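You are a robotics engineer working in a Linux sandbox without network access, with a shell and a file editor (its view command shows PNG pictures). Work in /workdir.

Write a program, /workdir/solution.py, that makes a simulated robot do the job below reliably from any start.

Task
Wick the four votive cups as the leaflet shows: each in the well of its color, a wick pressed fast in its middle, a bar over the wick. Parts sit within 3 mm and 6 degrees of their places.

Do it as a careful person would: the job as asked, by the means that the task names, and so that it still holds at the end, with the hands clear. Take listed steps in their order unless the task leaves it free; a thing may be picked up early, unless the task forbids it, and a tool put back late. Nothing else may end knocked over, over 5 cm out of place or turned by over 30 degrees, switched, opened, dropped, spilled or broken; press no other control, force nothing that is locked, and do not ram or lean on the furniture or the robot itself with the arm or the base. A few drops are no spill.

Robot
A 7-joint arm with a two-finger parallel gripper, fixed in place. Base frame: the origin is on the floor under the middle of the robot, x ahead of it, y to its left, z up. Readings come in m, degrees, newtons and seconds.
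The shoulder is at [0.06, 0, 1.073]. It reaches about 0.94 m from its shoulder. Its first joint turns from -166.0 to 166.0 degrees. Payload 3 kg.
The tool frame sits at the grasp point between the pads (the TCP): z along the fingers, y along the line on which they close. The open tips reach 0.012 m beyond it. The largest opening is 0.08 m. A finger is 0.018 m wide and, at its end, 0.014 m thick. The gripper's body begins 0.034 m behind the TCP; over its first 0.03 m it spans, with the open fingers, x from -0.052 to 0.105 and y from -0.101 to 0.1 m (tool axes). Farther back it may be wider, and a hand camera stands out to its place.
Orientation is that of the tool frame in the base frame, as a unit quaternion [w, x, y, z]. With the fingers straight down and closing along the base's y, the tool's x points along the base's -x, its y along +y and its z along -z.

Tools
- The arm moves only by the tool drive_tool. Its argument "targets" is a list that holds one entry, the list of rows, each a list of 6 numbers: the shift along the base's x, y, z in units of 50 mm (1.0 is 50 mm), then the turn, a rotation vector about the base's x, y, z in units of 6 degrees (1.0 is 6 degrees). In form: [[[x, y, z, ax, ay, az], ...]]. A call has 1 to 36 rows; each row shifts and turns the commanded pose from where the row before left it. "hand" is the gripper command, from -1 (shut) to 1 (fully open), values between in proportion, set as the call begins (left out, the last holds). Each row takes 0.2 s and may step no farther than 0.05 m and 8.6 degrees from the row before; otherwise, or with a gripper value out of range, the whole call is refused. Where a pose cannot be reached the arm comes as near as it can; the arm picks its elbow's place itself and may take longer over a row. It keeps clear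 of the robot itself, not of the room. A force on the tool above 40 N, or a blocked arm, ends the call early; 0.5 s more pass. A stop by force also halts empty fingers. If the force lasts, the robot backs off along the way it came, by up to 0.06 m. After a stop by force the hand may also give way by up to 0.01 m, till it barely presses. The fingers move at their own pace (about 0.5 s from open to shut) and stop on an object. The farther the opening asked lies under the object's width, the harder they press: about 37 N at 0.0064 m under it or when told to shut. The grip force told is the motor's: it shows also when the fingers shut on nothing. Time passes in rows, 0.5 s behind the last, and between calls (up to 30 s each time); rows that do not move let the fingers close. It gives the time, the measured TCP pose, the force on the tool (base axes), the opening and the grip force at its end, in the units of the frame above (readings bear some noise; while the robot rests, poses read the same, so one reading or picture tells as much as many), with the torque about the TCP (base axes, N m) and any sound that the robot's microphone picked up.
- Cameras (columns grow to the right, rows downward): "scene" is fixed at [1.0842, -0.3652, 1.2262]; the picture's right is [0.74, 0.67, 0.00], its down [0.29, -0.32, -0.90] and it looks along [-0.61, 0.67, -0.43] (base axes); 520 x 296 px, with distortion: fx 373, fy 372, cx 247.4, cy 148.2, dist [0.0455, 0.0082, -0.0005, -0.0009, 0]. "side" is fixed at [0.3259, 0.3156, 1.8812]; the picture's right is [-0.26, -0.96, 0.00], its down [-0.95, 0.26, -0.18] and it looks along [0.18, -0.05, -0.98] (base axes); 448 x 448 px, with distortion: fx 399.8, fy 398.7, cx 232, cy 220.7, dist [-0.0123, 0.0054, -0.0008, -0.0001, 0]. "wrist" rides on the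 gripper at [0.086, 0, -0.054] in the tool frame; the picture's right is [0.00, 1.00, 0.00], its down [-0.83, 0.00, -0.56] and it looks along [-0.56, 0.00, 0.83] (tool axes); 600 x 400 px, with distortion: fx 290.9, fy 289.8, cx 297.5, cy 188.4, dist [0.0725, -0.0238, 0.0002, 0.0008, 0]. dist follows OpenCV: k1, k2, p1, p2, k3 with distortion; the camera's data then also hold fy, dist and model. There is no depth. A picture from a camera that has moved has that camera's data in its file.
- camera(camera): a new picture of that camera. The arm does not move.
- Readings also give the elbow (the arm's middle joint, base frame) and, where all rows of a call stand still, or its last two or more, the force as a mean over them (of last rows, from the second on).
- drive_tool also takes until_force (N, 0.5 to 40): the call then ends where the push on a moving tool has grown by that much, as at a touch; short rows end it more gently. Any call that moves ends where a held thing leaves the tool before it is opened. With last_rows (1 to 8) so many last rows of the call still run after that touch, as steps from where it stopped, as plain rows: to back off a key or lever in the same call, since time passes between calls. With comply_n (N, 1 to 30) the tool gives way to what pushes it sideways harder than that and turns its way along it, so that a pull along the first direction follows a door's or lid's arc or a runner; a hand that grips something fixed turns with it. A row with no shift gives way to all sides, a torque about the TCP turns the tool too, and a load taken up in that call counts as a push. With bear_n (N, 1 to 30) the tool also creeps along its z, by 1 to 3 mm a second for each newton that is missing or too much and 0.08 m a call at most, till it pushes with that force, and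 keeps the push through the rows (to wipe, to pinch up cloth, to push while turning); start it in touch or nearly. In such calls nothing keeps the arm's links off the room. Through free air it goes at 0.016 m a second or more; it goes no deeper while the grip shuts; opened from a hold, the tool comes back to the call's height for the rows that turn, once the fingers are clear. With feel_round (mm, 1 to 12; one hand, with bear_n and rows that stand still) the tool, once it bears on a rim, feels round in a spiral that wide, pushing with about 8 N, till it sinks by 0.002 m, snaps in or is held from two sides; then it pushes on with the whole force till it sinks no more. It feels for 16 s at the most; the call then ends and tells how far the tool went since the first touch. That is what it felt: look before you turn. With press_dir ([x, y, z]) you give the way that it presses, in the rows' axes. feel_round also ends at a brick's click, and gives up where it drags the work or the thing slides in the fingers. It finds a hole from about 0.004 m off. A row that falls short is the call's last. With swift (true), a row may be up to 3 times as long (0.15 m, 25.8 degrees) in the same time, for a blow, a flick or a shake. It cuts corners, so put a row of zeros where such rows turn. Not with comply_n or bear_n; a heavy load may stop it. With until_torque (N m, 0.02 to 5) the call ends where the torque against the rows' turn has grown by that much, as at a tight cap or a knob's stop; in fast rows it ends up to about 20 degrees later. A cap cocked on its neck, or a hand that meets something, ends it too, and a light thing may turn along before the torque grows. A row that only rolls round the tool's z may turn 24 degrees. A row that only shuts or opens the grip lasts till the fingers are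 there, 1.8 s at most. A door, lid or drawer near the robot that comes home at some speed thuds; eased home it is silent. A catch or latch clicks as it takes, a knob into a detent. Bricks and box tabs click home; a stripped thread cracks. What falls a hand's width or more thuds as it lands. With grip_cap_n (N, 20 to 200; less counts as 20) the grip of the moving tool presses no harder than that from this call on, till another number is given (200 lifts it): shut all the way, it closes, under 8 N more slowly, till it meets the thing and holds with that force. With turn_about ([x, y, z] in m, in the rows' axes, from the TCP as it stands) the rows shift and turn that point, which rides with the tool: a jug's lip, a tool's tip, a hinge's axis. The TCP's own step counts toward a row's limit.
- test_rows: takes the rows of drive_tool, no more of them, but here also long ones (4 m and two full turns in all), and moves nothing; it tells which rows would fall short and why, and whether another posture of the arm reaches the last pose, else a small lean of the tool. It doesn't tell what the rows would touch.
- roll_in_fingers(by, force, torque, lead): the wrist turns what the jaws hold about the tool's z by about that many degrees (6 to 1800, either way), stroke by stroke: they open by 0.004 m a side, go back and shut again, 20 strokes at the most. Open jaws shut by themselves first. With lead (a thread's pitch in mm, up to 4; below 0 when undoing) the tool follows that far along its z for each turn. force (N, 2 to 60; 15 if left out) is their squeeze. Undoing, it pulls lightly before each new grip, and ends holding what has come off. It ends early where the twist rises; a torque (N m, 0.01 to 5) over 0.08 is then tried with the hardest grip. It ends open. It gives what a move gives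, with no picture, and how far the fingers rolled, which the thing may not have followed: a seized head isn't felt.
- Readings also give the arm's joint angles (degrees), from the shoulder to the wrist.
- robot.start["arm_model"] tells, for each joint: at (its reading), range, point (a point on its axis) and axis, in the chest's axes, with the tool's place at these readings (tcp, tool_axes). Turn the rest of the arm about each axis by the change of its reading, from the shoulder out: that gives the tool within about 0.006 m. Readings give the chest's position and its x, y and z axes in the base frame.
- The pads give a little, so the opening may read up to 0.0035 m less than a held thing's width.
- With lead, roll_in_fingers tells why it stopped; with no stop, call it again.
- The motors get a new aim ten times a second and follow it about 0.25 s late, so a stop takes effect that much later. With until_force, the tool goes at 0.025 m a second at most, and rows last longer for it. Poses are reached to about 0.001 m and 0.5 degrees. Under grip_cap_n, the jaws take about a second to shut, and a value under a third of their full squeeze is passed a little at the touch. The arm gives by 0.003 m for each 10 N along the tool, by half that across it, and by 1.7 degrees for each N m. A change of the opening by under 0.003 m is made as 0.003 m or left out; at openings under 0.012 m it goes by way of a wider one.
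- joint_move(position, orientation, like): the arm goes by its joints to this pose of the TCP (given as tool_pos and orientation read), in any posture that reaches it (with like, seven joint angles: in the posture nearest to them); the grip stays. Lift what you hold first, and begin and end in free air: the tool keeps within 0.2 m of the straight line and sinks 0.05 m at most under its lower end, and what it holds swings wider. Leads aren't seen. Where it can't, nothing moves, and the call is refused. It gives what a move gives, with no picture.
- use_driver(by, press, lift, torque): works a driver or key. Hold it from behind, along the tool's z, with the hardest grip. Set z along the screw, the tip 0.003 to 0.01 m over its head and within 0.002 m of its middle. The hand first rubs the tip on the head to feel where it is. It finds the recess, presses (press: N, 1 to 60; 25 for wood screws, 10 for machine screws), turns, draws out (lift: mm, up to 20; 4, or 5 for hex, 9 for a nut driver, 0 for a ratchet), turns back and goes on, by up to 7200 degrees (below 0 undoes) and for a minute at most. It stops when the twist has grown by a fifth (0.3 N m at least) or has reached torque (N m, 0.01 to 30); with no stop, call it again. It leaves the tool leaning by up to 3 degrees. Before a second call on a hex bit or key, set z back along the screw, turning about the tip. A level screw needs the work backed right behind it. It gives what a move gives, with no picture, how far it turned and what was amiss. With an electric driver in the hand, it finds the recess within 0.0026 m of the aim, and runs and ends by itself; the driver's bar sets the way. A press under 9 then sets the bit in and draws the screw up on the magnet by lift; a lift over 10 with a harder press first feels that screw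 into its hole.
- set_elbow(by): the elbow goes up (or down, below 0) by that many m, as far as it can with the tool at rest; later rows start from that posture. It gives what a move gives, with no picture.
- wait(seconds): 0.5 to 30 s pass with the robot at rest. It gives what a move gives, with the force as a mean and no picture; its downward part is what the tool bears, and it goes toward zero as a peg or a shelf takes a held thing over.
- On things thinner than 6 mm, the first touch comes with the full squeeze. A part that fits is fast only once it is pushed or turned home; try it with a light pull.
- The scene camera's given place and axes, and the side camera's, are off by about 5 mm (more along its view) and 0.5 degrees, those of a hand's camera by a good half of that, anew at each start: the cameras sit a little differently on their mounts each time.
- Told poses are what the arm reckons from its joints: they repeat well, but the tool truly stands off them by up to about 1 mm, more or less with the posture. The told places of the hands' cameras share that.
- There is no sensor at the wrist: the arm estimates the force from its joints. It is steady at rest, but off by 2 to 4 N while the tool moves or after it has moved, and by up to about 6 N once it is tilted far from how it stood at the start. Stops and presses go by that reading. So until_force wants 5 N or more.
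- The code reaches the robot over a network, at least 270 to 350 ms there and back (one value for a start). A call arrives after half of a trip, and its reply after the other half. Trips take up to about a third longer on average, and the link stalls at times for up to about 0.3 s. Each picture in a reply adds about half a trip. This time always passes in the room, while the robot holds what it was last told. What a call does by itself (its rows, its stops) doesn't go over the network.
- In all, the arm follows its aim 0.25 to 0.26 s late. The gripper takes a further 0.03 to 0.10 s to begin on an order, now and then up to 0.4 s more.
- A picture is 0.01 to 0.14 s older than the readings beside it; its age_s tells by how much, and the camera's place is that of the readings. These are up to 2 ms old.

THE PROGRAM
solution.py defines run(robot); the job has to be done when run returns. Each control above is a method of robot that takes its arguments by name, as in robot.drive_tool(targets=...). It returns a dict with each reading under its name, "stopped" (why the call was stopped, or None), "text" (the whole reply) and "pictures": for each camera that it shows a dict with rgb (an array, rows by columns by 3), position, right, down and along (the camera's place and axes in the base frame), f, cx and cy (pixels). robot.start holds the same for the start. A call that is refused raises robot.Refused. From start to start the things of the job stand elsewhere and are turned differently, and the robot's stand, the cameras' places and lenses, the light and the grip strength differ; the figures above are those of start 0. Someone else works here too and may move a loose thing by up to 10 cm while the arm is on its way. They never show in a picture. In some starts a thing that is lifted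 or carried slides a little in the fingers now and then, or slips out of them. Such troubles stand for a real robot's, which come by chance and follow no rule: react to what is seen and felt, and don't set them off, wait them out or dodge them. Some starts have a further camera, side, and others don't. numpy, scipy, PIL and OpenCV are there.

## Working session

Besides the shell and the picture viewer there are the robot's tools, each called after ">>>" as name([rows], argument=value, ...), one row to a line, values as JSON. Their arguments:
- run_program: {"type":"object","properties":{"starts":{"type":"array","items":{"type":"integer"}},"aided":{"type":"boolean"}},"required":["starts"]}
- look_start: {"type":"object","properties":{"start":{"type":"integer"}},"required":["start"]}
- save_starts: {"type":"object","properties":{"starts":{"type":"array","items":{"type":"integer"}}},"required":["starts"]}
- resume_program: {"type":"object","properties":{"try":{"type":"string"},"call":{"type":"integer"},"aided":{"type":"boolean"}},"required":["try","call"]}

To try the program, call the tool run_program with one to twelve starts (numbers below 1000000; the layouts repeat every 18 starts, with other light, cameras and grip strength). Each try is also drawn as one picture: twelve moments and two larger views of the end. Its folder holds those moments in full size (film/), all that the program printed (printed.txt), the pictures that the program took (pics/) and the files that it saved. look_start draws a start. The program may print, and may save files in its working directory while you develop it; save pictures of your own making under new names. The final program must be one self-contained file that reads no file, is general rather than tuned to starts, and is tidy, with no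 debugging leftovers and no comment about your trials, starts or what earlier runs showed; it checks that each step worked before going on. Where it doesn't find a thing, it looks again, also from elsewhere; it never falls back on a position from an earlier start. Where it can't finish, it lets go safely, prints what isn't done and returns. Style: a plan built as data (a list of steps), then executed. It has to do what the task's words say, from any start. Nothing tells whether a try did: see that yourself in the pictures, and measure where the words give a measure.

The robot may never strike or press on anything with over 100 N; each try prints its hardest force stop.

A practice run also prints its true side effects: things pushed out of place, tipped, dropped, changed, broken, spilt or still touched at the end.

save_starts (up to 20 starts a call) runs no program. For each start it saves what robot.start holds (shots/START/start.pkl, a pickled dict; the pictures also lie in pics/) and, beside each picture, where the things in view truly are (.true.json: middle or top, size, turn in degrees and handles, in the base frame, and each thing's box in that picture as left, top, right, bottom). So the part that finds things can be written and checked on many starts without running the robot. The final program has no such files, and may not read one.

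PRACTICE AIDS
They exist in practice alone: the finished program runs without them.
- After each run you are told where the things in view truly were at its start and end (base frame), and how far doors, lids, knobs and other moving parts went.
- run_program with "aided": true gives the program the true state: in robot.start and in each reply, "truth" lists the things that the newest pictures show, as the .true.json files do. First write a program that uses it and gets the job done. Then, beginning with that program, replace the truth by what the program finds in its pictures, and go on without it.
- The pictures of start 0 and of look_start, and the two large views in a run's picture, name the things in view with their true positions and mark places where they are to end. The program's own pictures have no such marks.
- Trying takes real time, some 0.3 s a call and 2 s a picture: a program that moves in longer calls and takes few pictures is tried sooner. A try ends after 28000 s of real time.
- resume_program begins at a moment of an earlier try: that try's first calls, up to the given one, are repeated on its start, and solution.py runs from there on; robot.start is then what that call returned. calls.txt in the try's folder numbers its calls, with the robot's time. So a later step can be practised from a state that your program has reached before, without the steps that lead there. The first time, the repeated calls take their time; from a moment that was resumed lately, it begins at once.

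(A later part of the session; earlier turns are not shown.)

```bash
cd /workdir && sed -n 1,520p src/b_job.py
```

```text
# ------------------------------------------------------------------------------------------------------------- the arm

CRUISE = 0.925
UPPER_ARM, FOREARM, FOREARM_KINK, FULL_STRETCH = 0.3266, 0.3928, 12, 0.712
WRIST_TURN, LEAST_BEND, WRIST_RADIUS = (-105, 195), 2, 0.065


class Setback(Exception):
    """A step went wrong, in a way that another attempt may mend."""


def stance_at(place, heading, tilt=0.0):
    """Where and how the hand stands: x, y, z, the way that its camera side faces away from, its fingers' tilt."""
    return np.array([place[0], place[1], place[2], heading, tilt])


def tool_axes(stance):
    return turn([0, 0, stance[3]]) @ turn([0, -stance[4], 0]) @ np.diag([-1.0, 1, -1])


def backed_off(stance, distance):
    return stance_at(stance[:3] - distance * tool_axes(stance)[:, 2], *stance[3:])


def raised(stance, z):
    return stance_at([*stance[:2], max(z, stance[2])], *stance[3:])


def azimuth(place):
    return bearing(place[:3] - SHOULDER)


def around(radius, angle, z):
    return level(SHOULDER) + radius * unit(angle) + z * UP


def heading_at(place, heading):
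    """The heading, counted the way round that the wrist can turn at this place."""
    return wrap(heading, azimuth(place) + np.mean(WRIST_TURN))


def wrist_of(stance):
    """The middle of the arm's wrist, and that of the forearm's cheek beside it."""
    fingers = tool_axes(stance)[:, 2]
    root = stance[:3] - 0.21 * fingers
    aside = np.cross(root - SHOULDER, fingers)
    aside /= np.linalg.norm(aside)
    return root - 0.088 * np.cross(fingers, aside) + np.outer([0, 0.07], aside)


def reachable(stance):
    """Whether the arm gets there with its elbow up and its wrist bent the usual way."""
    wrist = wrist_of(stance)[0] - SHOULDER
    stretch = np.linalg.norm(wrist)
    if not (0.25 < stretch < FULL_STRETCH and WRIST_TURN[0] <= stance[3] - azimuth(stance) <= WRIST_TURN[1]):
        return False
    at_wrist = np.arccos((stretch ** 2 + FOREARM ** 2 - UPPER_ARM ** 2) / (2 * FOREARM * stretch))
    dip = np.degrees(at_wrist - np.arcsin(wrist[2] / stretch)) + FOREARM_KINK
    ahead, aside = stance[4] * unit(stance[3] - bearing(wrist))[:2]
    return 90 - dip - ahead + 0.4 * abs(aside) > LEAST_BEND


def sweep(start, goal, step=0.045):
    """Stances from start to goal, swinging round the robot."""
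    ends = np.array([[apart(s, SHOULDER), azimuth(s), *s[2:]] for s in (start, goal)])
    change = ends[1] - ends[0]
    length = np.linalg.norm([change[0], np.radians(change[1]) * ends[:, 0].max(), change[2]])
    count = int(max(length / step, np.hypot(*change[3:]) / 7)) + 1
    return [stance_at(around(*values[:3]), *values[3:]) for values in np.linspace(*ends, count + 1)[1:]]


def hand_boxes(opening):
    """Middles and half sizes of boxes that enclose the hand, and its fingers unless the opening is None."""
    boxes = [[(-0.052, -0.101, -0.064), (0.105, 0.101, -0.034)],
             [(-0.06, -0.101, -0.13), (0.11, 0.101, -0.064)],
             [(-0.07, -0.07, -0.27), (0.07, 0.07, -0.13)]]
    for side in () if opening is None else (-1, 1):
        gap = side * opening / 2
        boxes += [[(-0.009, gap, -0.007), (0.009, gap + side * 0.014, 0.012)],
                  [(-0.013, gap, -0.034), (0.013, gap + side * 0.026, -0.007)]]
    boxes = np.array(boxes)
    return boxes.mean(1), np.abs(boxes[:, 1] - boxes[:, 0]) / 2


def headroom(stance):
    """The gap between the hand's body and the table."""
    upward, (middles, halves) = tool_axes(stance)[2], hand_boxes(None)
    return stance[2] + (middles @ upward - halves @ np.abs(upward)).min() - TABLE


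def clearance(stance, opening, points):
    """The least gap that the hand and the wrist leave to the points and to the table."""
    wrist, (middles, halves) = wrist_of(stance), hand_boxes(opening)
    local = (points - stance[:3]) @ tool_axes(stance)
    to_hand = np.linalg.norm(np.maximum(np.abs(local[:, None] - middles) - halves, 0), axis=-1)
    to_wrist = np.r_[np.linalg.norm(points[:, None] - wrist, axis=-1).ravel(), wrist[:, 2] - TABLE]
    return float(min(to_hand.min(initial=1.0), to_wrist.min() - WRIST_RADIUS, headroom(stance)))


def least_height(stance, opening, load, points):
    """How high an upright hand has to be here to pass over the points, with its load given in the tool's frame."""
    middles, halves = hand_boxes(opening)
    lows, highs = np.r_[middles - halves, [load.min(0)]], np.r_[middles + halves, [load.max(0)]]
    local = ((points - stance[:3]) @ tool_axes(stance))[:, None, :2]
    under = np.all((local > lows[:, :2] - 0.025) & (local < highs[:, :2] + 0.025), axis=-1)
    return (np.where(under, points[:, 2:], PLATE_TOP).max(0) + highs[:, 2]).max() + 0.02


def facing(place, distance, heading, tilt):
    """The stance from which the camera looks straight at the place."""
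    back = tool_axes([0, 0, 0, heading, tilt]) @ (CAMERA_PLACE + distance * CAMERA_AXES[:, 2])
    return stance_at(place[:3] - back, heading, tilt)


def alike(a, b):
    return apart(a, b) < 0.11 and abs(a[3] - b[3]) < 20 and abs(a[4] - b[4]) < 9


class Arm:
    def __init__(self, robot):
        self.robot, self.reading = robot, robot.start

    @property
    def place(self):
        return np.array(self.reading["tool_pos"])

    @property
    def axes(self):
        return Rotation.from_quat(np.roll(self.reading["orientation"], -1)).as_matrix()

    @property
    def stance(self):
        heading, fingers = heading_at(self.place, bearing(self.axes[:, 1]) - 90), self.axes[:, 2]
        return stance_at(self.place, heading, np.degrees(np.arctan2(fingers @ unit(heading), -fingers[2])))

    @property
    def opening(self):
        return self.reading["opening"]

    @property
    def push(self):
        return self.reading["force"][2]

    def drive(self, moves, rest=1, opening=None, **options):
        """Run moves (shift, turn), then rest for some rows. Tells whether all of them ran."""
        rows = []
        for shift, twist in moves:
            count = int(max(np.linalg.norm(shift) / 0.049, np.linalg.norm(twist) / 8.5)) + 1
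            rows += [(np.r_[shift / 0.05, twist / 6] / count).tolist()] * count
        rows += [[0.0] * 6] * rest
        if opening is not None:
            options["hand"] = float(opening / 0.04 - 1)
        for first in range(0, len(rows), 36):
            self.reading = self.robot.drive_tool(targets=[rows[first:first + 36]], **options)
            if self.reading["stopped"]:
                return False
        return True

    def follow(self, stances, opening=None):
        """Go through the stances in free air. Tells whether the last one was reached."""
        places = [self.place] + [stance[:3] for stance in stances]
        axes = [self.axes] + [tool_axes(stance) for stance in stances]
        twists = [Rotation.from_matrix(b @ a.T).as_rotvec(degrees=True) for a, b in zip(axes, axes[1:])]
        self.drive(zip(np.diff(places, axis=0), twists), opening=opening)
        askew = np.degrees(Rotation.from_matrix(axes[-1] @ self.axes.T).magnitude())
        return np.linalg.norm(places[-1] - self.place) < 0.004 and askew < 2

    def shift(self, by, step=0.01, **options):
        count = int(np.linalg.norm(by) / step) + 1
        return self.drive([(by / count, np.zeros(3))] * count, **options)

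    def ease(self, by):
        """Shift slowly and stop at a touch. Tells whether the way was free."""
        return self.shift(by, 0.003, until_force=6)

    def creep(self, millimetres):
        """Go up, or down below 0, a millimetre at a time. Gives by how much the hand's push has grown."""
        push = self.push
        self.drive([(np.sign(millimetres) * 0.001 * UP, np.zeros(3))] * abs(millimetres), rest=2)
        return self.push - push

    def rise(self, z):
        if self.place[2] < z - 0.002:
            self.shift((z - self.place[2]) * UP, 0.02)

    def grip(self, opening, force=200):
        self.drive([], rest=3 if force == 200 else 7, opening=opening, grip_cap_n=force)

    def feel_in(self, force, radius):
        self.drive([], rest=2, bear_n=force, feel_round=radius)

    @property
    def contorted(self):
        joints = self.reading["joint angles"]
        return abs(joints[2]) > 70 or abs(joints[4]) > 120

    def regroup(self):
        """Go up and, if the joints find a way, into the plain posture."""
        self.rise(1.0)
        for radius, z, swing in ((0.5, 1.05, 0), (0.45, 1.15, 0), (0.55, 1.1, -15), (0.55, 1.1, 15), (0.4, 1.05, -30)):
            angle = float(np.clip(azimuth(self.place), -120, 120)) + swing
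            stance = stance_at(around(radius, angle, z), angle)
            orientation = np.roll(Rotation.from_matrix(tool_axes(stance)).as_quat(), 1)
            with contextlib.suppress(self.robot.Refused):
                self.reading = self.robot.joint_move(position=stance[:3].tolist(), orientation=orientation.tolist(),
                                                     like=[angle, 0, 0, 120, 0, 60, 0])
                return

    def picture(self):
        return self.robot.camera(camera="wrist")["pictures"]["wrist"]


# ------------------------------------------------------------------------------------------------------ taking a thing

GRIP_HEIGHT = {"cup": -0.012, "wick": 0.067, "bar": 0.0055}
LOOK_DISTANCE, LAST_LOOK_DISTANCE = 0.1, 0.035
LEAST_GAP, EASY_GAP = 0.004, 0.014
# Where the fingers may hold a fallen part, and how far short of its next rest it may be let go.
HOLDS = {"cup": [(0, 0.003, -0.016)], "wick": [(0, 0, 0.045), (0, 0, 0.058)],
         "bar": [(0, 0.008, -0.001), (0, 0.013, -0.001)], "upturned bar": [(0, 0.004, -0.016)]}
MOST_SHORT = {"cup": 24, "wick": 16, "bar": 24}
JAWS = {"cup": (0.076, 2 * CUP_RADIUS), "wick": (0.026, WICK_WIDTH), "bar": (0.08, BAR_LENGTH)}


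@dataclass
class Grip:
    """A way to take a part, at the point hold of its own frame.

    An apt grip gets the job on: an upright part can be placed with it, a fallen one be righted by tipping the hand.
    With any other grip the part is first set down where it lies handier. A skew grip turns a bar as it closes.
    """
    turned: float
    tilt: float
    hold: tuple
    opening: float
    width: float
    cost: float
    apt: bool = False
    tipping: float = 0
    skew: float = 0
    above: float = 0

    def stance(self, part):
        place = carry(self.hold, part.pose) + self.above * UP
        fingertips = np.abs(unit(self.tilt)) @ [0.012, 0.009, 0]
        place[2] = max(place[2], part.floor + fingertips + 0.0012)
        return stance_at(place, heading_at(place, part.pose[3] + self.turned + self.skew), self.tilt)

    def release(self, part, spot, yaw):
        """The stance in which the part touches the table at the spot, and the part as it then comes to rest."""
        tipped = Part(part.kind, resting(part.kind, spot, TABLE, yaw, part.pose[4] - abs(self.tipping), part.pose[5]))
        lean = min(RESTING_LEANS[part.kind], key=lambda lean: abs(lean - tipped.pose[4]))
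        place = carry((self.stance(part)[:3] - part.pose[:3]) @ axes_of(part.pose), tipped.pose)
        return (stance_at(place, heading_at(place, yaw + self.turned), self.tilt + self.tipping),
                Part(part.kind, resting(part.kind, spot, TABLE, yaw, lean), 0.9, part.colour, doubtful=not part.standing))


def upright_grips(kind):
    height = GRIP_HEIGHT[kind]
    if kind == "bar":
        tilts = (0, -10, 10, -20, 18, -25, 24, -30, -38, -44)
        grips = [Grip(side, tilt, (along, 0, height), 0.034 + 1.2e-5 * skew ** 2, BAR_WIDTH,
                      abs(tilt) + 1.5 * abs(skew) + 800 * abs(along), not (skew or tilt or along), skew=skew)
                 for side in (0, 180) for skew in (0, -10, 10, -20, 20, -30, 30, -40, 40, -50, 50) for tilt in tilts
                 for along in (0, -0.012, 0.012, -0.024, 0.024)]
        return grips + [Grip(side, tilt, (0, 0, height), *JAWS[kind], 45 + abs(tilt))
                        for side in (90, 270) for tilt in tilts]
    tilts = (0, 10, -10, 20, -20, 30, -30) + (38, -38, 45, -45) * (kind == "wick")
    return [Grip(turned, tilt, (0, 0, height), *JAWS[kind], abs(tilt), tilt == 0)
            for turned in range(0, 360, 15) for tilt in tilts]


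def righting_grips(kind, lean):
    """Grips that close along the axis about which the part has fallen over."""
    part, grips = Part(kind, resting(kind, UP, TABLE, 0, lean)), []
    holds, needed = (HOLDS["upturned bar"], 90) if lean == 180 else (HOLDS[kind], lean)
    for (turned, way), tilt, hold in itertools.product(((90, -1), (270, 1)), range(-48, 31, 6), holds):
        for short in range(0, min(MOST_SHORT[kind] + 1, needed), 4):
            grip = Grip(turned, tilt, hold, *JAWS[kind], 0, True, way * (needed - short))
            drop = max(LEAST_GAP + 0.001 - headroom(grip.release(part, UP, 0)[0]), 0)
            grip.cost = 2 * short + 4000 * drop + 0.2 * abs(tilt + grip.tipping)
            if drop < 0.012:
                grips.append(grip)
    return grips


def moving_grips(kind):
    """Grips that only get a fallen part away from where it lies."""
    tilts, aboves = (0, 15, -15, 30, -30, 42, -42), (0, 0.004, 0.008)
    if kind == "bar":
        ways = [(turned, skew, (along, 0, MIDDLE[kind]), 0.04, BAR_WIDTH)
                for turned in (0, 180) for skew in (0, -20, 20) for along in (0, -0.012, 0.012, -0.024, 0.024)]
    else:
        ways = [(turned, skew, (0, 0, along), *JAWS[kind]) for turned in (90, 270) for skew in (0, -20, 20, -40, 40)
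                for along in {"cup": (-0.016, -0.026), "wick": (0.045, 0.03, 0.058, 0.068)}[kind]]
    return [Grip(turned, tilt, hold, opening, width, 150 + abs(tilt) + abs(skew) + 3000 * above, skew=skew, above=above)
            for (turned, skew, hold, opening, width), tilt, above in itertools.product(ways, tilts, aboves)]


@functools.cache
def grips_for(kind, lean, pitched):
    if pitched:
        return moving_grips(kind)
    return righting_grips(kind, lean) + moving_grips(kind) if lean else upright_grips(kind)


def way_gap(stance, opening, part, obstacles):
    """The hand's least gap to other things while it comes to this stance at the part, or leaves it."""
    way = [backed_off(stance, distance) for distance in (0, 0.03, 0.06, LOOK_DISTANCE)] + [raised(stance, stance[2] + 0.03)]
    if not all(map(reachable, way)) or clearance(stance, None, part.surface()) < LEAST_GAP:
        return 0.0
    near = obstacles[np.linalg.norm(obstacles - stance[:3], axis=1) < 0.42]
    return min(clearance(step, opening, near) for step in way)


def best_grip(part, obstacles, shunned=(), apt_only=False):
    """The handiest grip that keeps clear of the obstacles and is unlike the shunned stances, and its cost."""
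    def effort(grip):
        heading = heading_at(part.pose, part.pose[3] + grip.turned + grip.skew)
        return grip.cost + 30 * (not grip.apt) + abs(heading - azimuth(part.pose)) / 30

    best = (None, np.inf)
    grips = [grip for grip in grips_for(part.kind, part.lean, part.pitched) if grip.apt or not apt_only]
    for grip in sorted(grips, key=effort):
        if effort(grip) >= best[1]:
            break
        stance = grip.stance(part)
        gap = way_gap(stance, grip.opening, part, obstacles)
        cost = effort(grip) + 6000 * max(EASY_GAP - gap, 0) + 200 * max(0.03 - gap, 0)
        cost += 200 * sum(alike(stance, other) for other in shunned)
        if gap >= LEAST_GAP and cost < best[1]:
            best = grip, cost
    return best


# ------------------------------------------------------------------------------------------------------------- the job

STANDING = {"cup": [0.003, 0.003, 0.0005, 0, 0.3, 0.3],
            "wick": [0.003, 0.003, 0.0003, 0, 0.5, 0.5],
            "bar": [0.003, 0.003, 0.0003, 3, 0, 0],
            "plate": [0.003, 0.003, 0.0003, 1, 0, 0]}
FREE = [0.003, 0.003, 0.003, 3, 2, 2]
SEATED = {"cup": [0.003, 0.003, 0.001, 0, 1, 1], "bar": [0.003, 0.003, 0.001, 3, 1, 1]}
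HELD = {"cup": ("held cup", [0.003, 0.003, 0.003, 0, 2, 2], (0.003, 0.001, 0.007), (0,)),
        "wick": ("wick", [0.0007, 0.001, 0.005, 0, 0.5, 0.5], (0.001, 0.001, 0.012), (0,)),
        "bar": ("bar", FREE, (0.004, 0.001, 0.005), (0, -2.5, 2.5))}
GOOD_FIT = 0.4
RELEASE = {"cup": 0.066, "wick": 0.016, "bar": 0.023}
WICK_TIP = IN_PLACE["wick"] + WICK_HEIGHT
# The arm moves in steps of a millimetre, so it cannot always come nearer to an aim than the last of these.
NEAR_ENOUGH = np.array([0.45, 0.5, 0.5, 0.55, 0.6, 0.65, 0.7, 0.75, 0.9]) / 1000
PRESS_DEPTHS, PULL_HEIGHT, PINCH_HEIGHT = (1, 1, 2, 1, 1, 2), 4, 0.008


def twin_of(seen, parts):
    return next((part for part in parts if part.kind == seen.kind and apart(part.middle, seen.middle) < 0.014), None)


class Job:
    def __init__(self, robot):
        self.arm = Arm(robot)
        self.mount = np.zeros(6)
        self.plate = self.leaflet = None
        self.slots, self.loose, self.table_marks = {}, [], None
        self.placed, self.pressed = {colour: {} for colour in COLOURS}, set()
        self.held = self.held_grip = None
        self.mishap, self.dismissed, self.shunned = None, [], []

    # Knowing where things are

    def look(self):
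        return View(self.arm.picture(), self.mount, self.arm.opening)

    def look_from(self, stance):
        self.travel(stance)
        return self.look()

    def fixtures(self):
        """The plate, the leaflet and whatever is in place on the plate."""
        return [part for part in (self.plate, self.leaflet) if part] + \
               [part for parts in self.placed.values() for part in parts.values()]

    def obstacles(self, but=None):
        """Points on all known things but this part and what it rests on."""
        points = np.concatenate([part.surface() for part in self.fixtures() + self.loose
                                 if but is None or part is self.plate or apart(part.middle, but.middle) > 0.01])
        return points if but is None else points[points[:, 2] > but.floor + 0.001]

    def on_plate(self, place, margin=0.0):
        local = (place - self.plate.pose[:3]) @ axes_of(self.plate.pose)
        return bool(np.all(np.abs(local[:2]) < np.array([PLATE_LENGTH, PLATE_WIDTH]) / 2 + margin))

    def well(self, colour):
        return carry([self.slots[colour], WELL_ASIDE, 0], self.plate.pose)

    def still_loose(self, kind, colour=None):
        """How many parts of this kind should lie about."""
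        unplaced = sum(kind not in self.placed[name] for name in ([colour] if colour else COLOURS))
        return unplaced - bool(self.held and (self.held.kind, self.held.colour) == (kind, colour))

    def known(self, kind, colour=None):
        return [part for part in self.loose if (part.kind, part.colour) == (kind, colour)]

    def missing(self):
        wanted = [("cup", colour) for colour in COLOURS] + [("wick", None), ("bar", None)]
        return [key for key in wanted
                if sum(not part.misses and part.score > 0.75 for part in self.known(*key)) < self.still_loose(*key)]

    def take_stock(self, view):
        """Bring the list of parts that stand on the table up to date with what the view shows."""
        standing = [part for part in self.loose if part.standing]
        view = view.without(*[part.surface() for part in self.loose if not part.standing])
        off_plate = view.without(*[part.surface() for part in self.fixtures()])
        cups = [cup for cup in find_cups(view) if not self.on_plate(cup.middle, 0.02)]
        on_wood = off_plate.without(*[cup.surface() for cup in cups])
        sightings = cups + [part for part in find_wicks(view) + find_bars(view) if on_wood.shows(part.pose[:3])[0]]
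        for part in standing:
            part.misses += bool((off_plate if part.kind == "cup" else on_wood).shows(part.surface()).all())
        for seen in sightings:
            seen.seen_from = float(np.linalg.norm(seen.pose[:3] - view.place))
            seen.doubtful, twin = self.mishap is not None, twin_of(seen, self.loose)
            if not twin and not twin_of(seen, self.dismissed):
                self.loose.append(seen)
            elif twin in standing:
                if seen.seen_from < twin.seen_from or apart(twin.pose, seen.pose) > 0.005:
                    seen.pose[3] = wrap(seen.pose[3], twin.pose[3], 180)
                    twin.pose, twin.seen_from = seen.pose, seen.seen_from
                if seen.score > twin.score:
                    twin.score, twin.colour = seen.score, seen.colour
                twin.misses = 0
        for key in {(part.kind, part.colour) for part in self.loose}:
            surplus = sorted(self.known(*key), key=lambda part: (part.misses, -part.score))[self.still_loose(*key):]
            self.loose = [part for part in self.loose if not (part in surplus and part.misses)]

    def close_stances(self, place, distance):
        """Three stances round a place, from which it is seen at about that distance."""
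        obstacles = self.obstacles()
        for more, tilt, twist in itertools.product((0, 0.04, 0.09), (-22, -10, 0, 15), (0, -45, 45, -90, 90)):
            middle = facing(place, distance + more, azimuth(place) + twist, tilt)
            stances = [middle + np.r_[0.05 * unit(middle[3] + side), 0, 0] for side in (0, 120, 240)]
            if all(reachable(stance) and clearance(stance, 0.08, obstacles) > 0.025 for stance in stances):
                return stances
        return []

    def examine(self, part):
        """Look closely from three sides at a doubtful part. Note how it truly rests, or else dismiss it."""
        views = [self.look_from(stance) for stance in self.close_stances(part.middle, 0.24)]
        self.loose = [other for other in self.loose if other is not part]
        if views:
            strips = [seen for seen in find_strips(views[0], part.kind, part.colour) if apart(seen.middle, part.middle) < 0.03]
            floors = (TABLE, PLATE_TOP, SEATED_RIM)[:1 + self.on_plate(part.middle, 0.04) + self.on_plate(part.middle)]
            pose, quality = recognise(part.kind, views, [part] + strips[:1], floors)
            seen = Part(part.kind, pose, 0.9, part.colour)
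            if quality > 0.55 and not twin_of(seen, self.fixtures()):
                self.loose = [other for other in self.loose if not twin_of(seen, [other])] + [seen]
                return
        self.dismissed.append(part)

    def clear_doubts(self, key):
        for part in self.known(*key):
            if part.doubtful and part.score > 0.75 and part in self.loose:
                self.examine(part)

    def look_for_fallen(self, view, key, near):
        """Examine the likeliest places in the view at which such a part may have come to lie."""
        def promise(seen):
            return seen.score - apart(seen.middle, near) / (1.5 if seen.kind == "cup" else 0.6)

        sure = [part for part in self.fixtures() + self.loose if part.score > 0.75 and not part.misses]
        view = view.without(*[part.surface() for part in sure if part is not self.plate])
        strips = [seen for seen in find_strips(view, *key) if promise(seen) > 0.15 and not twin_of(seen, self.dismissed)]
        for seen in sorted(strips, key=promise, reverse=True)[:3]:
            if key in self.missing():
                self.examine(seen)

    def search(self, keys, near):
        """Look from more and more places, beginning near there, till none of these parts is missing."""
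        angles = azimuth(self.plate.pose) + np.arange(-60, 61, 15)
        stances = [stance_at(around(radius, angle, z), angle, tilt) for angle in angles[np.abs(angles) < 135]
                   for radius, z, tilt in ((0.52, 1.05, -22), (0.64, 1.0, -8))]
        stances = [stance for stance in stances if clearance(stance, 0.08, self.leaflet.surface()) > 0.04]
        stances.sort(key=lambda stance: apart(stance, near))
        if self.mishap is not None:
            stances = self.close_stances(pose_at(near, TABLE), 0.3)[:2] + stances
        for stance in stances:
            if not set(keys).intersection(self.missing()):
                return
            view = self.look_from(stance)
            self.take_stock(view)
            for key in keys if self.mishap is not None else ():
                self.clear_doubts(key)
                if key in self.missing():
                    self.look_for_fallen(view, key, near)
        self.mishap, self.dismissed = near if self.mishap is None else self.mishap, []

    def track_plate(self, view):
        """Measure the plate anew in this view, and move what stands on it along. Tells whether it was there."""
        view = view.without(*[part.surface() for parts in self.placed.values() for part in parts.values()])
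        pose, quality = measure("plate", view, self.plate.pose, STANDING["plate"])
        if quality > 0.6:
            self.move_plate(pose)
        return quality > 0.6

    def move_plate(self, pose):
        for parts in self.placed.values():
            for part in parts.values():
                part.pose[:2] = carry((part.pose[:3] - self.plate.pose[:3]) @ axes_of(self.plate.pose), pose)[:2]
                part.pose[3] += wrap(pose[3] - self.plate.pose[3])
        self.plate.pose = pose

    def find_plate_again(self):
        middle = azimuth(self.plate.pose)
        for angle in middle + np.array([0, -15, 15, -30, 30]):
            view = self.look_from(stance_at(around(0.56, angle, 1.06), angle, -22))
            pose, score = find_plate(view)
            if score > 0.3:
                self.move_plate(measure("plate", view, pose, STANDING["plate"])[0])
                return
```

```bash
cd /workdir && sed -n 520,1030p src/b_job.py
```

```text
                return
        raise Setback("the plate is not to be seen")

    # Getting about

    def route(self, goal):
        """Stances that lead to the goal: up, across by a way that clears the leaflet, and down."""
        start, step = self.arm.stance, 0.022 if self.held else 0.045
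        ends = raised(start, CRUISE), raised(goal, CRUISE)
        for radius in (None, 0.68, 0.62, 0.54, 0.46):
            inner = [stance_at(around(min(radius, apart(end, SHOULDER)), azimuth(end), end[2]), end[3])
                     for end in ends if radius]
            way = [ends[0], *inner, ends[1]]
            across = np.array([ends[0]] + [stance for a, b in zip(way, way[1:]) for stance in sweep(a, b, step)])
            if self.ready():
                across[:, 2] = self.carrying_heights(across, start[2], goal[2])
            gaps = [clearance(stance, 0.08, self.leaflet.surface()) if self.leaflet else 1 for stance in across]
            if min(gaps) > min(0.035, gaps[0] - 0.002, gaps[-1] - 0.002) and all(map(reachable, across[2:-1])):
                break
        return sweep(start, across[0], 0.65 * step) + list(across[1:]) + sweep(across[-1], goal, 0.55 * step)

    def carrying_heights(self, way, first, last):
        """Heights along the way at which the held part just clears all things, so that it could not fall far."""
        load = (carry(SURFACES[self.held.kind], self.held_pose()) - self.arm.place) @ self.arm.axes
        obstacles = self.obstacles()
        needed = np.clip([least_height(stance, self.arm.opening, load, obstacles) for stance in way], min(first, last), CRUISE)
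        needed[[0, -1]] = np.maximum(needed[[0, -1]], [first, last])
        steps = np.arange(len(way))
        return (needed - 0.015 * np.maximum(np.abs(steps - steps[:, None]) - 1, 0)).max(1)

    def travel(self, goal, opening=None):
        if self.arm.contorted and not self.held:
            self.arm.regroup()
        for _ in range(2):
            arrived = self.arm.follow(self.route(goal), opening)
            self.check_hold()
            if arrived:
                return
            self.arm.regroup()
        self.shunned.append(goal)
        raise Setback("the arm does not get where it should")

    def ready(self):
        """Whether a part is held in such a way that it can be placed."""
        return bool(self.held and self.held_grip.apt and not self.held_grip.tipping)

    def check_hold(self):
        """Give up a part that has slipped out; over a well, it is taken to have fallen into it."""
        if self.held and self.arm.opening < self.held_grip.width / 4:
            kind = self.held.kind
            self.mishap, self.dismissed = self.arm.place, []
            for colour in COLOURS:
                if self.held and kind not in self.placed[colour] and apart(self.well(colour), self.arm.place) < 0.008:
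                    self.let_go(colour)
            self.held = None
            raise Setback(f"the {kind} slipped out of the fingers")

    def held_pose(self):
        """Where the held part is if it has not slid."""
        stance = self.arm.stance
        yaw = stance[3] if self.held.kind == "bar" else 0
        return pose_at(stance, stance[2] - GRIP_HEIGHT[self.held.kind], yaw)

    def hidden(self):
        """The body that blocks the camera's sight, if one is held."""
        return [carry(SURFACES[self.held.kind] * 1.15, self.held_pose())] if self.held else []

    # Fetching a part

    def choose(self, kind, colour):
        self.clear_doubts((kind, colour))
        if (kind, colour) in self.missing():
            places = [part.pose for part in self.known(kind, colour) if part.misses] + [self.mishap, self.arm.place]
            self.search([(kind, colour)], next(place for place in places if place is not None))
        options = [(part, *best_grip(part, self.obstacles(part), self.shunned)) for part in self.known(kind, colour)]
        options = [option for option in options if option[1]]
        if not options:
            raise Setback(f"there is no {kind} that the hand can get at")
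        return min(options, key=lambda option: option[2] + 200 * (option[0].misses + max(0.8 - option[0].score, 0)))[:2]

    def confirm(self, part, view):
        """Measure a loose part closely. Tells whether it is still where it was."""
        in_front = [other.surface() for other in self.fixtures() + self.loose if other is not part
                    and other.kind == "cup" and apart(other.pose, view.place) < apart(part.pose, view.place) - 0.01]
        pose, quality = measure(part.kind, view.without(*in_front), part.pose, FALLEN if part.lean else STANDING[part.kind])
        if quality > GOOD_FIT:
            part.pose[[0, 1, 3]], part.seen_from = pose[[0, 1, 3]], float(np.linalg.norm(pose[:3] - view.place))
        return quality > GOOD_FIT

    def approach(self, part, grip):
        """Bring the open fingers round the part, looking on the way. Tells whether it is between them."""
        self.travel(backed_off(grip.stance(part), LOOK_DISTANCE), grip.opening)
        view = self.look()
        self.take_stock(view)
        if part not in self.loose:
            return False
        if not self.confirm(part, view):
            part.misses, part.doubtful = part.misses + 1, self.mishap is not None
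            if part.misses > 3:
                self.loose.remove(part)
            return False
        part.misses, part.score = 0, max(part.score, 0.8)
        if part.doubtful or way_gap(grip.stance(part), grip.opening, part, self.obstacles(part)) < LEAST_GAP:
            return False
        free = self.arm.follow(sweep(self.arm.stance, backed_off(grip.stance(part), LAST_LOOK_DISTANCE), 0.015))
        if free and self.confirm(part, self.look()):
            self.arm.shift(level(backed_off(grip.stance(part), LAST_LOOK_DISTANCE)[:3] - self.arm.place))
            free = self.arm.ease(grip.stance(part)[:3] - self.arm.place)
            if free and self.confirm(part, self.look()) and apart(grip.stance(part), self.arm.place) < 0.0025:
                return True
        if not free:
            self.shunned.append(grip.stance(part))
        part.doubtful = not part.standing
        self.back_away(grip.stance(part))
        return False

    def back_away(self, stance):
        fingers = tool_axes(stance)[:, 2]
        self.arm.shift(((stance[:3] - self.arm.place) @ fingers - LOOK_DISTANCE) * fingers, 0.015)

    def pick_up(self, part, grip):
        """Close on the part and lift it. Tells whether it is held."""
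        self.arm.grip(0)
        if not grip.width / 4 < self.arm.opening < grip.width + 0.003:
            self.arm.grip(grip.opening)
            self.back_away(grip.stance(part))
            return False
        self.loose.remove(part)
        self.held, self.held_grip = part, grip
        self.arm.shift(0.02 * UP, 0.007, rest=0)
        self.check_hold()
        return True

    def free_spot(self):
        """The stance that sets the held part down where it is easy to take again, and the part as it rests there."""
        part, grip, obstacles = self.held, self.held_grip, self.obstacles()
        table = Delaunay(np.r_[self.table_marks, self.plate.surface()][:, :2])
        spots = np.array([around(radius, angle, 0) for radius in np.arange(0.45, 0.73, 0.03) for angle in range(-30, 131, 3)])
        spots = [spot for spot in spots[table.find_simplex(spots[:, :2]) >= 0]
                 if np.linalg.norm(obstacles[:, :2] - spot[:2], axis=1).min() > 0.06]
        efforts = [apart(spot, part.pose) + 3 * min(apart(spot, mark) for mark in self.table_marks) for spot in spots]
        choices = sorted(itertools.product(range(len(spots)), range(-150, 181, 30)),
                         key=lambda choice: efforts[choice[0]] + abs(choice[1]) / 300)
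        for margin, (number, twist) in itertools.product((0.03, EASY_GAP), choices):
            spot = spots[number]
            stance, laid = grip.release(part, spot, part.pose[3] + azimuth(spot) - azimuth(part.pose) + twist)
            stance[2] += max(LEAST_GAP + 0.001 - headroom(stance), 0)
            unhindered = min(margin, clearance(stance, None, laid.surface()) - 0.001)
            if way_gap(stance, grip.opening, laid, obstacles) >= max(unhindered, LEAST_GAP) \
                    and not any(alike(stance, other) for other in self.shunned) \
                    and best_grip(laid, obstacles, apt_only=True)[1] < (90 if laid.lean else 6):
                return stance, laid
        return grip.stance(part), part

    def set_down(self):
        """Put the held part on a free place of the table, or else back where it was, and leave it there."""
        stance, laid = self.free_spot()
        self.travel(raised(stance, stance[2] + 0.02))
        self.arm.ease(stance[:3] + 0.001 * UP - self.arm.place)
        self.held = None
        self.arm.grip(self.held_grip.opening)
        self.back_away(stance)
        self.loose.append(laid)

    def fetch(self, kind, colour=None):
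        """End up holding such a part, ready to be placed."""
        for _ in range(12):
            if self.ready() and (self.held.kind, self.held.colour) == (kind, colour):
                return
            if self.held:
                self.set_down()
            part, grip = self.choose(kind, colour)
            if self.approach(part, grip):
                self.pick_up(part, grip)
        raise Setback(f"no {kind} could be picked up")

    # Working over a well

    def station(self, colour, z):
        """The hand's stance over a well, with its fingers closing along the plate."""
        well = self.well(colour)
        stances = [stance_at([*well[:2], 0.815], heading_at(well, self.plate.pose[3] + side)) for side in (-90, 90)]
        best = min(stances, key=lambda stance: abs(stance[3] - azimuth(well)) + 1000 * (not reachable(stance))
                   + 10000 * max(0.025 - clearance(stance, 0.03, self.leaflet.surface()), 0))
        return raised(best, z)

    def bring(self, colour, z):
        """Carry the held part to its well from beside the plate, not over the other cups."""
        across = unit(self.plate.pose[3] + 90)
        side = np.sign((self.arm.place - self.plate.pose[:3]) @ across)
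        beside = self.station(colour, z) + np.r_[(0.1 * side - WELL_ASIDE) * across, 0, 0]
        if apart(self.arm.place, self.well(colour)) > 0.12 and reachable(beside) \
                and clearance(beside, 0.03, self.leaflet.surface()) > 0.035:
            self.travel(beside)
        self.hover(colour, z)

    def hover(self, colour, z):
        """Go over a well and make sure of the plate; gives the view from there."""
        for _ in range(3):
            view = self.look_from(self.station(colour, z))
            if not self.track_plate(view.without(*self.hidden())):
                self.find_plate_again()
            elif apart(self.well(colour), self.arm.place) < 0.004:
                return view
        raise Setback("the plate does not stay put")

    def measure_held(self, view):
        """Where the held part truly is; it may have slid or swung in the fingers."""
        kind, spread, search, leans = HELD[self.held.kind]
        pose, quality = measure(kind, view, [self.held_pose() + [0, 0, 0, 0, 0, lean] for lean in leans], spread, search)
        if quality < GOOD_FIT:
            self.arm.rise(CRUISE)
            self.check_hold()
            kind = self.held.kind
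            self.set_down()
            raise Setback(f"the {kind} does not sit right in the fingers")
        return pose

    def without_bar(self, colour, view):
        return view.without(*[part.surface() for part in self.placed[colour].values() if part.kind == "bar"])

    def measure_rim(self, colour, view):
        pose, quality = measure("rim", self.without_bar(colour, view), pose_at(self.well(colour), SEATED_RIM),
                                STANDING["cup"], (0.003, 0.003, 0))
        if quality < GOOD_FIT:
            raise Setback(f"the {colour} cup does not show in its well")
        return pose

    def close_in(self, miss, tolerance):
        """Shift by a level miss unless it is within the tolerance. Tells whether it was."""
        if np.linalg.norm(level(miss)) >= tolerance:
            self.arm.shift(level(miss) * (0.8 if np.linalg.norm(level(miss)) < 0.0015 else 1), 0.004)
        return np.linalg.norm(level(miss)) < tolerance

    def line_up(self, miss_in, slack=0.0):
        """Get the held part upright and over its aim; miss_in(view, held pose) tells what is left to go."""
        for tolerance in NEAR_ENOUGH + slack:
            view = self.look()
            pose = self.measure_held(view)
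            righting = np.degrees(np.cross(axes_of(pose)[:, 2], UP))
            if self.held.kind != "wick" and np.linalg.norm(righting) > 1.3:
                self.arm.drive([(np.zeros(3), righting)])
            elif self.close_in(miss_in(view.without(carry(SURFACES[self.held.kind], pose)), pose), tolerance):
                break
        return pose

    def let_go(self, colour):
        part, self.held = self.held, None
        self.arm.grip(RELEASE[part.kind])
        part.pose = pose_at(self.well(colour), IN_PLACE[part.kind], self.arm.stance[3] * (part.kind == "bar"))
        self.placed[colour][part.kind] = part

    def stand_clear(self):
        self.arm.shift(0.03 * UP, 0.006, rest=0)

    def check_seat(self, kind, colour):
        """Make sure that a cup or a bar sits as it should; if not, it counts as loose again. Gives the view."""
        if self.held:
            self.set_down()
        part = self.placed[colour][kind]
        wanted = pose_at(self.well(colour), IN_PLACE[kind], wrap(self.plate.pose[3] + 90, part.pose[3], 180))
        for z in (0.885, 0.87):
            view = self.hover(colour, z)
            wanted[:2] = self.well(colour)[:2]
            seen = view if kind == "bar" else self.without_bar(colour, view)
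            pose, quality = measure(kind, seen, wanted, SEATED[kind], (0.003, 0.003, 0))
            off = np.abs(pose - wanted)
            if quality > GOOD_FIT and np.all(off < [0.0025, 0.0025, 0.003, 5, 3, 3]):
                return view
        del self.placed[colour][kind]
        twists = range(-40, 41, 4) if kind == "bar" else [0]
        pose, quality = measure(kind, seen, [wanted + [0, 0, 0.004, twist, 0, 0] for twist in twists], FREE, (0.012, 0.012, 0.005))
        self.mishap = self.well(colour)
        if quality > GOOD_FIT:
            self.loose.append(Part(kind, pose, 1.0, part.colour))
        raise Setback(f"the {kind} does not sit in its place")

    # The steps

    def survey(self):
        """Find the plate, the leaflet and the parts, and how the camera truly sits."""
        scene = self.arm.robot.start["pictures"]["scene"]
        eye, along = np.array(scene["position"]), np.array(scene["along"])
        middle = azimuth(eye + along * (TABLE - eye[2]) / along[2])
        views, angles = [], []

        def look_round(wanted):
            wanted = [angle for angle in np.clip(wanted, -125, 125) if all(abs(angle - done) > 9 for done in angles)]
            while wanted:
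                angle = min(wanted[0], wanted[-1], key=lambda end: abs(end - azimuth(self.arm.place)))
                wanted = [other for other in wanted if abs(other - angle) > 9]
                views.append(self.look_from(stance_at(around(0.56, angle, 1.06), angle, -22)))
                angles.append(angle)

        for width in (20, 50, 110):
            look_round(middle + np.arange(-width, width + 1, 20))
            plate, score = max(map(find_plate, views), key=lambda found: found[1])
            if score > 0.45:
                break
        else:
            raise Setback("the plate is not to be seen")
        look_round(azimuth(plate) + np.arange(-45, 46, 18))
        leaflet, score = find_leaflet(views, plate)
        if score < 0.5:
            raise Setback("the leaflet is not to be seen")
        self.plate, self.leaflet = Part("plate", plate), Part("leaflet", leaflet)

        views += [self.look_from(self.plate_view(twist)) for twist in (175, 90, 0, -90)]
        whole = [view for view in views if view.shows(posed(PLATE_EDGES, plate)[0]).mean() > 0.5]
        self.mount, self.plate.pose, quality = calibrate(whole, plate)
        for view in views:
            view.remount(self.mount)
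        self.slots = read_labels(views, self.plate.pose)
        if quality < 0.7 or len(self.slots) < len(COLOURS):
            raise Setback("the plate's wells and labels cannot be made out")
        self.leaflet.pose = fit(lambda pose: [(view, posed(LEAFLET_EDGES, pose), 0) for view in views], leaflet,
                                [0.006, 0.006, 0, 1, 0, 0], (7, 5, 4, 3, 2, 2))[0] - np.r_[0.004 * unit(leaflet[3] + 90), 0, 0, 0]
        for view in views:
            self.take_stock(view)
        self.search(self.missing(), self.arm.place)
        self.table_marks = np.array([part.pose[:3] for part in self.loose if part.score > 0.75])

    def plate_view(self, twist):
        """A stance that shows the plate to a hand turned by so much from straight out."""
        outward = azimuth(self.plate.pose)
        for inward in np.arange(0.04, 0.3, 0.02):
            for tilt in (-34, -20, -10, 0) if twist > 135 else (-20, -10, 0):
                stance = raised(facing(self.plate.pose[:3] - inward * unit(outward), 0.26, outward + twist, tilt), 0.93)
                if reachable(stance) and clearance(stance, 0.08, self.leaflet.surface()) > 0.04:
                    return stance
        raise Setback("there is no room to look at the plate")

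    def seat_cup(self, colour):
        def miss_in(view, cup):
            self.track_plate(view)
            return self.well(colour) - carry([0, 0, -CUP_HEIGHT], cup)

        if "cup" not in self.placed[colour]:
            self.fetch("cup", colour)
            self.bring(colour, 0.865)
            self.arm.shift(self.well(colour) + (0.014 + CUP_HEIGHT + GRIP_HEIGHT["cup"]) * UP - self.arm.place, 0.015)
            self.check_hold()
            cup = self.line_up(miss_in, 0.0002)
            seated = self.arm.place[2] + SEATED_RIM - cup[2]
            self.arm.ease((seated - 0.001 - self.arm.place[2]) * UP)
            if self.arm.place[2] > seated + 0.003:
                self.arm.feel_in(10, 4)
            self.check_hold()
            if self.arm.place[2] > seated + 0.003:
                raise Setback("the cup does not go into its well")
            self.let_go(colour)
            self.stand_clear()
        self.check_seat("cup", colour)

    def fix_wick(self, colour):
        if "wick" not in self.placed[colour]:
            self.fetch("wick")
            self.bring(colour, 0.89)
            wick = self.line_up(lambda view, wick: self.measure_rim(colour, view)[:3] - wick[:3], 0.0005)
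            self.arm.shift((IN_PLACE["wick"] + 0.016 - wick[2]) * UP, 0.01)
            self.arm.ease(-0.013 * UP)
            self.let_go(colour)
            self.stand_clear()
        if not any(self.make_fast(colour) for _ in range(3)):
            raise Setback("the wick does not stand a light pull")
        self.pressed.add(colour)

    def make_fast(self, colour):
        """Hold the standing wick by its very tip and press it down again and again. Tells whether it got fast."""
        if self.held:
            self.set_down()
        self.hover(colour, 0.885)
        offset = self.wick_offset(colour)
        self.arm.shift(self.station(colour, 0.86)[:3] - self.arm.place, 0.02, opening=RELEASE["wick"])
        tip = level(self.measure_rim(colour, self.look())[:3] + offset) + WICK_TIP * UP
        self.arm.shift(tip + PINCH_HEIGHT * UP - self.arm.place, 0.005)
        self.arm.grip(0, 20)
        at_rest, in_hand = self.without_bar(colour, self.look()), level(tip - self.arm.place)
        fast = self.pull(colour, PULL_HEIGHT, at_rest)
        if not fast:
            self.centre_wick(colour, in_hand)
            fast = any(self.press_and_pull(colour, depth, at_rest) for depth in PRESS_DEPTHS)
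        self.arm.grip(RELEASE["wick"])
        self.stand_clear()
        return fast

    def rod_in(self, colour):
        """What shows of the wick in this cup."""
        return ROD_END if "bar" in self.placed[colour] else ROD

    def centre_wick(self, colour, in_hand):
        """Bring the wick, which hangs about so far off the hand's middle, over the middle of its cup."""
        for tolerance in NEAR_ENOUGH:
            view = self.look()
            wick, _ = fit(lambda pose: [(view, posed(self.rod_in(colour), pose), WICK_WIDTH)],
                          pose_at(self.arm.place + in_hand, IN_PLACE["wick"]), [0.001, 0.001, 0, 0, 0, 0], (6, 4, 3, 2, 1.5))
            if self.close_in(self.measure_rim(colour, view)[:3] - wick[:3], tolerance):
                break

    def press_and_pull(self, colour, depth, at_rest):
        """Press the pinched wick so many millimetres deep, then lift it a little. Tells whether the cup came along."""
        if self.arm.opening < WICK_WIDTH / 4:
            raise Setback("the wick is not between the fingers")
        self.arm.creep(2 - PULL_HEIGHT)
        pushes = []
        while sum(push > 1.3 for push in pushes) < depth and len(pushes) < 4 + depth:
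            pushes.append(self.arm.creep(-1))
        return self.pull(colour, depth + PULL_HEIGHT, at_rest)

    def pull(self, colour, millimetres, at_rest):
        """Lift the pinched wick. Tells whether its cup has come along since that view was taken."""
        self.arm.creep(millimetres)
        return has_risen(self.measure_rim(colour, at_rest), at_rest, self.look())

    def wick_offset(self, colour):
        """Where the standing wick's upper end is, from its cup's middle, as seen from either side."""
        station, views, rims = self.station(colour, 0.872), [], []
        for side in (-1, 1):
            self.arm.shift(station[:3] + side * 0.04 * unit(station[3] + 90) - self.arm.place, 0.02)
            views.append(self.look().without(*self.hidden()))
            rims.append(self.measure_rim(colour, views[-1]))

        def model(offset):
            foot = (IN_PLACE["wick"] - SEATED_RIM) * UP
            return [(view, posed(self.rod_in(colour), np.r_[rim[:3] + foot, 0, 0, 0] + offset), WICK_WIDTH)
                    for view, rim in zip(views, rims)]

        offset, quality = fit(model, np.zeros(6), [0.001, 0.001, 0, 0, 1.5, 1.5], (6, 4, 3, 2, 1.5, 1.5))
        if quality < GOOD_FIT:
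            raise Setback(f"no wick stands upright in the {colour} cup")
        return level(carry([0, 0, WICK_HEIGHT - 0.015], offset))

    def lay_bar(self, colour):
        if "bar" not in self.placed[colour]:
            if colour not in self.pressed:
                self.fix_wick(colour)
            self.fetch("bar")
            self.bring(colour, 0.885)
            offset = self.wick_offset(colour)
            self.arm.shift(self.station(colour, 0.872)[:3] - self.arm.place, 0.02, rest=0)
            self.arm.shift(-0.011 * UP, 0.006)
            self.check_hold()
            bar = self.line_up(lambda view, bar: self.measure_rim(colour, view)[:3] + offset - carry([0, 0, -0.005], bar))
            seated = self.arm.place[2] + IN_PLACE["bar"] - bar[2]
            self.arm.ease((seated + 0.001 - self.arm.place[2]) * UP)
            self.check_hold()
            if self.arm.place[2] > seated + 0.003:
                self.pressed.discard(colour)
                raise Setback("the bar does not go down onto the cup")
            self.let_go(colour)
            self.stand_clear()
        view = self.check_seat("bar", colour)
        if fit(lambda pose: [(view, posed(ROD_END, pose), WICK_WIDTH)], self.placed[colour]["wick"].pose,
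               [0.001, 0.001, 0, 0, 0, 0])[1] < GOOD_FIT:
            raise Setback("the wick does not show above the bar")

    def review(self, colour):
        """Make sure that bar, wick and cup still sit as they should."""
        self.lay_bar(colour)
        self.check_seat("cup", colour)

    def withdraw(self):
        if self.held:
            self.set_down()
        self.arm.rise(CRUISE)
        angle = azimuth(self.arm.place)
        self.travel(stance_at(around(0.5, angle, 1.05), angle, -10), 0.08)

    def break_off(self):
        """After a setback: let go of anything that is not being carried, and get clear."""
        if not self.held and self.arm.opening < RELEASE["wick"] / 2:
            self.arm.grip(RELEASE["bar"])
        self.arm.rise(CRUISE)


# ------------------------------------------------------------------------------------------------------------ the plan

@dataclass
class Step:
    name: str
    action: object
    arguments: tuple = ()
    needs: tuple = ()


PLAN = [
    Step("survey of the table", Job.survey),
    *[Step(f"{c} cup", Job.seat_cup, (c,), ("survey of the table",)) for c in COLOURS],
    *[Step(f"wick in the {c} cup", Job.fix_wick, (c,), (f"{c} cup",)) for c in COLOURS],
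    *[Step(f"bar on the {c} cup", Job.lay_bar, (c,), (f"wick in the {c} cup",)) for c in COLOURS],
    *[Step(f"last look at the {c} cup", Job.review, (c,), (f"bar on the {c} cup",)) for c in COLOURS[::-1]],
    Step("withdrawal of the hand", Job.withdraw),
]
ATTEMPTS = 4


def run(robot):
    job, done = Job(robot), set()
    for step in PLAN:
        for _ in range(ATTEMPTS * done.issuperset(step.needs)):
            try:
                step.action(job, *step.arguments)
                done.add(step.name)
                break
            except (Setback, robot.Refused) as setback:
                print(f"{step.name}: {setback}")
                job.break_off()
    undone = [step.name for step in PLAN if step.name not in done]
    print("Not done: " + ", ".join(undone) if undone else "All four cups are wicked.")
```

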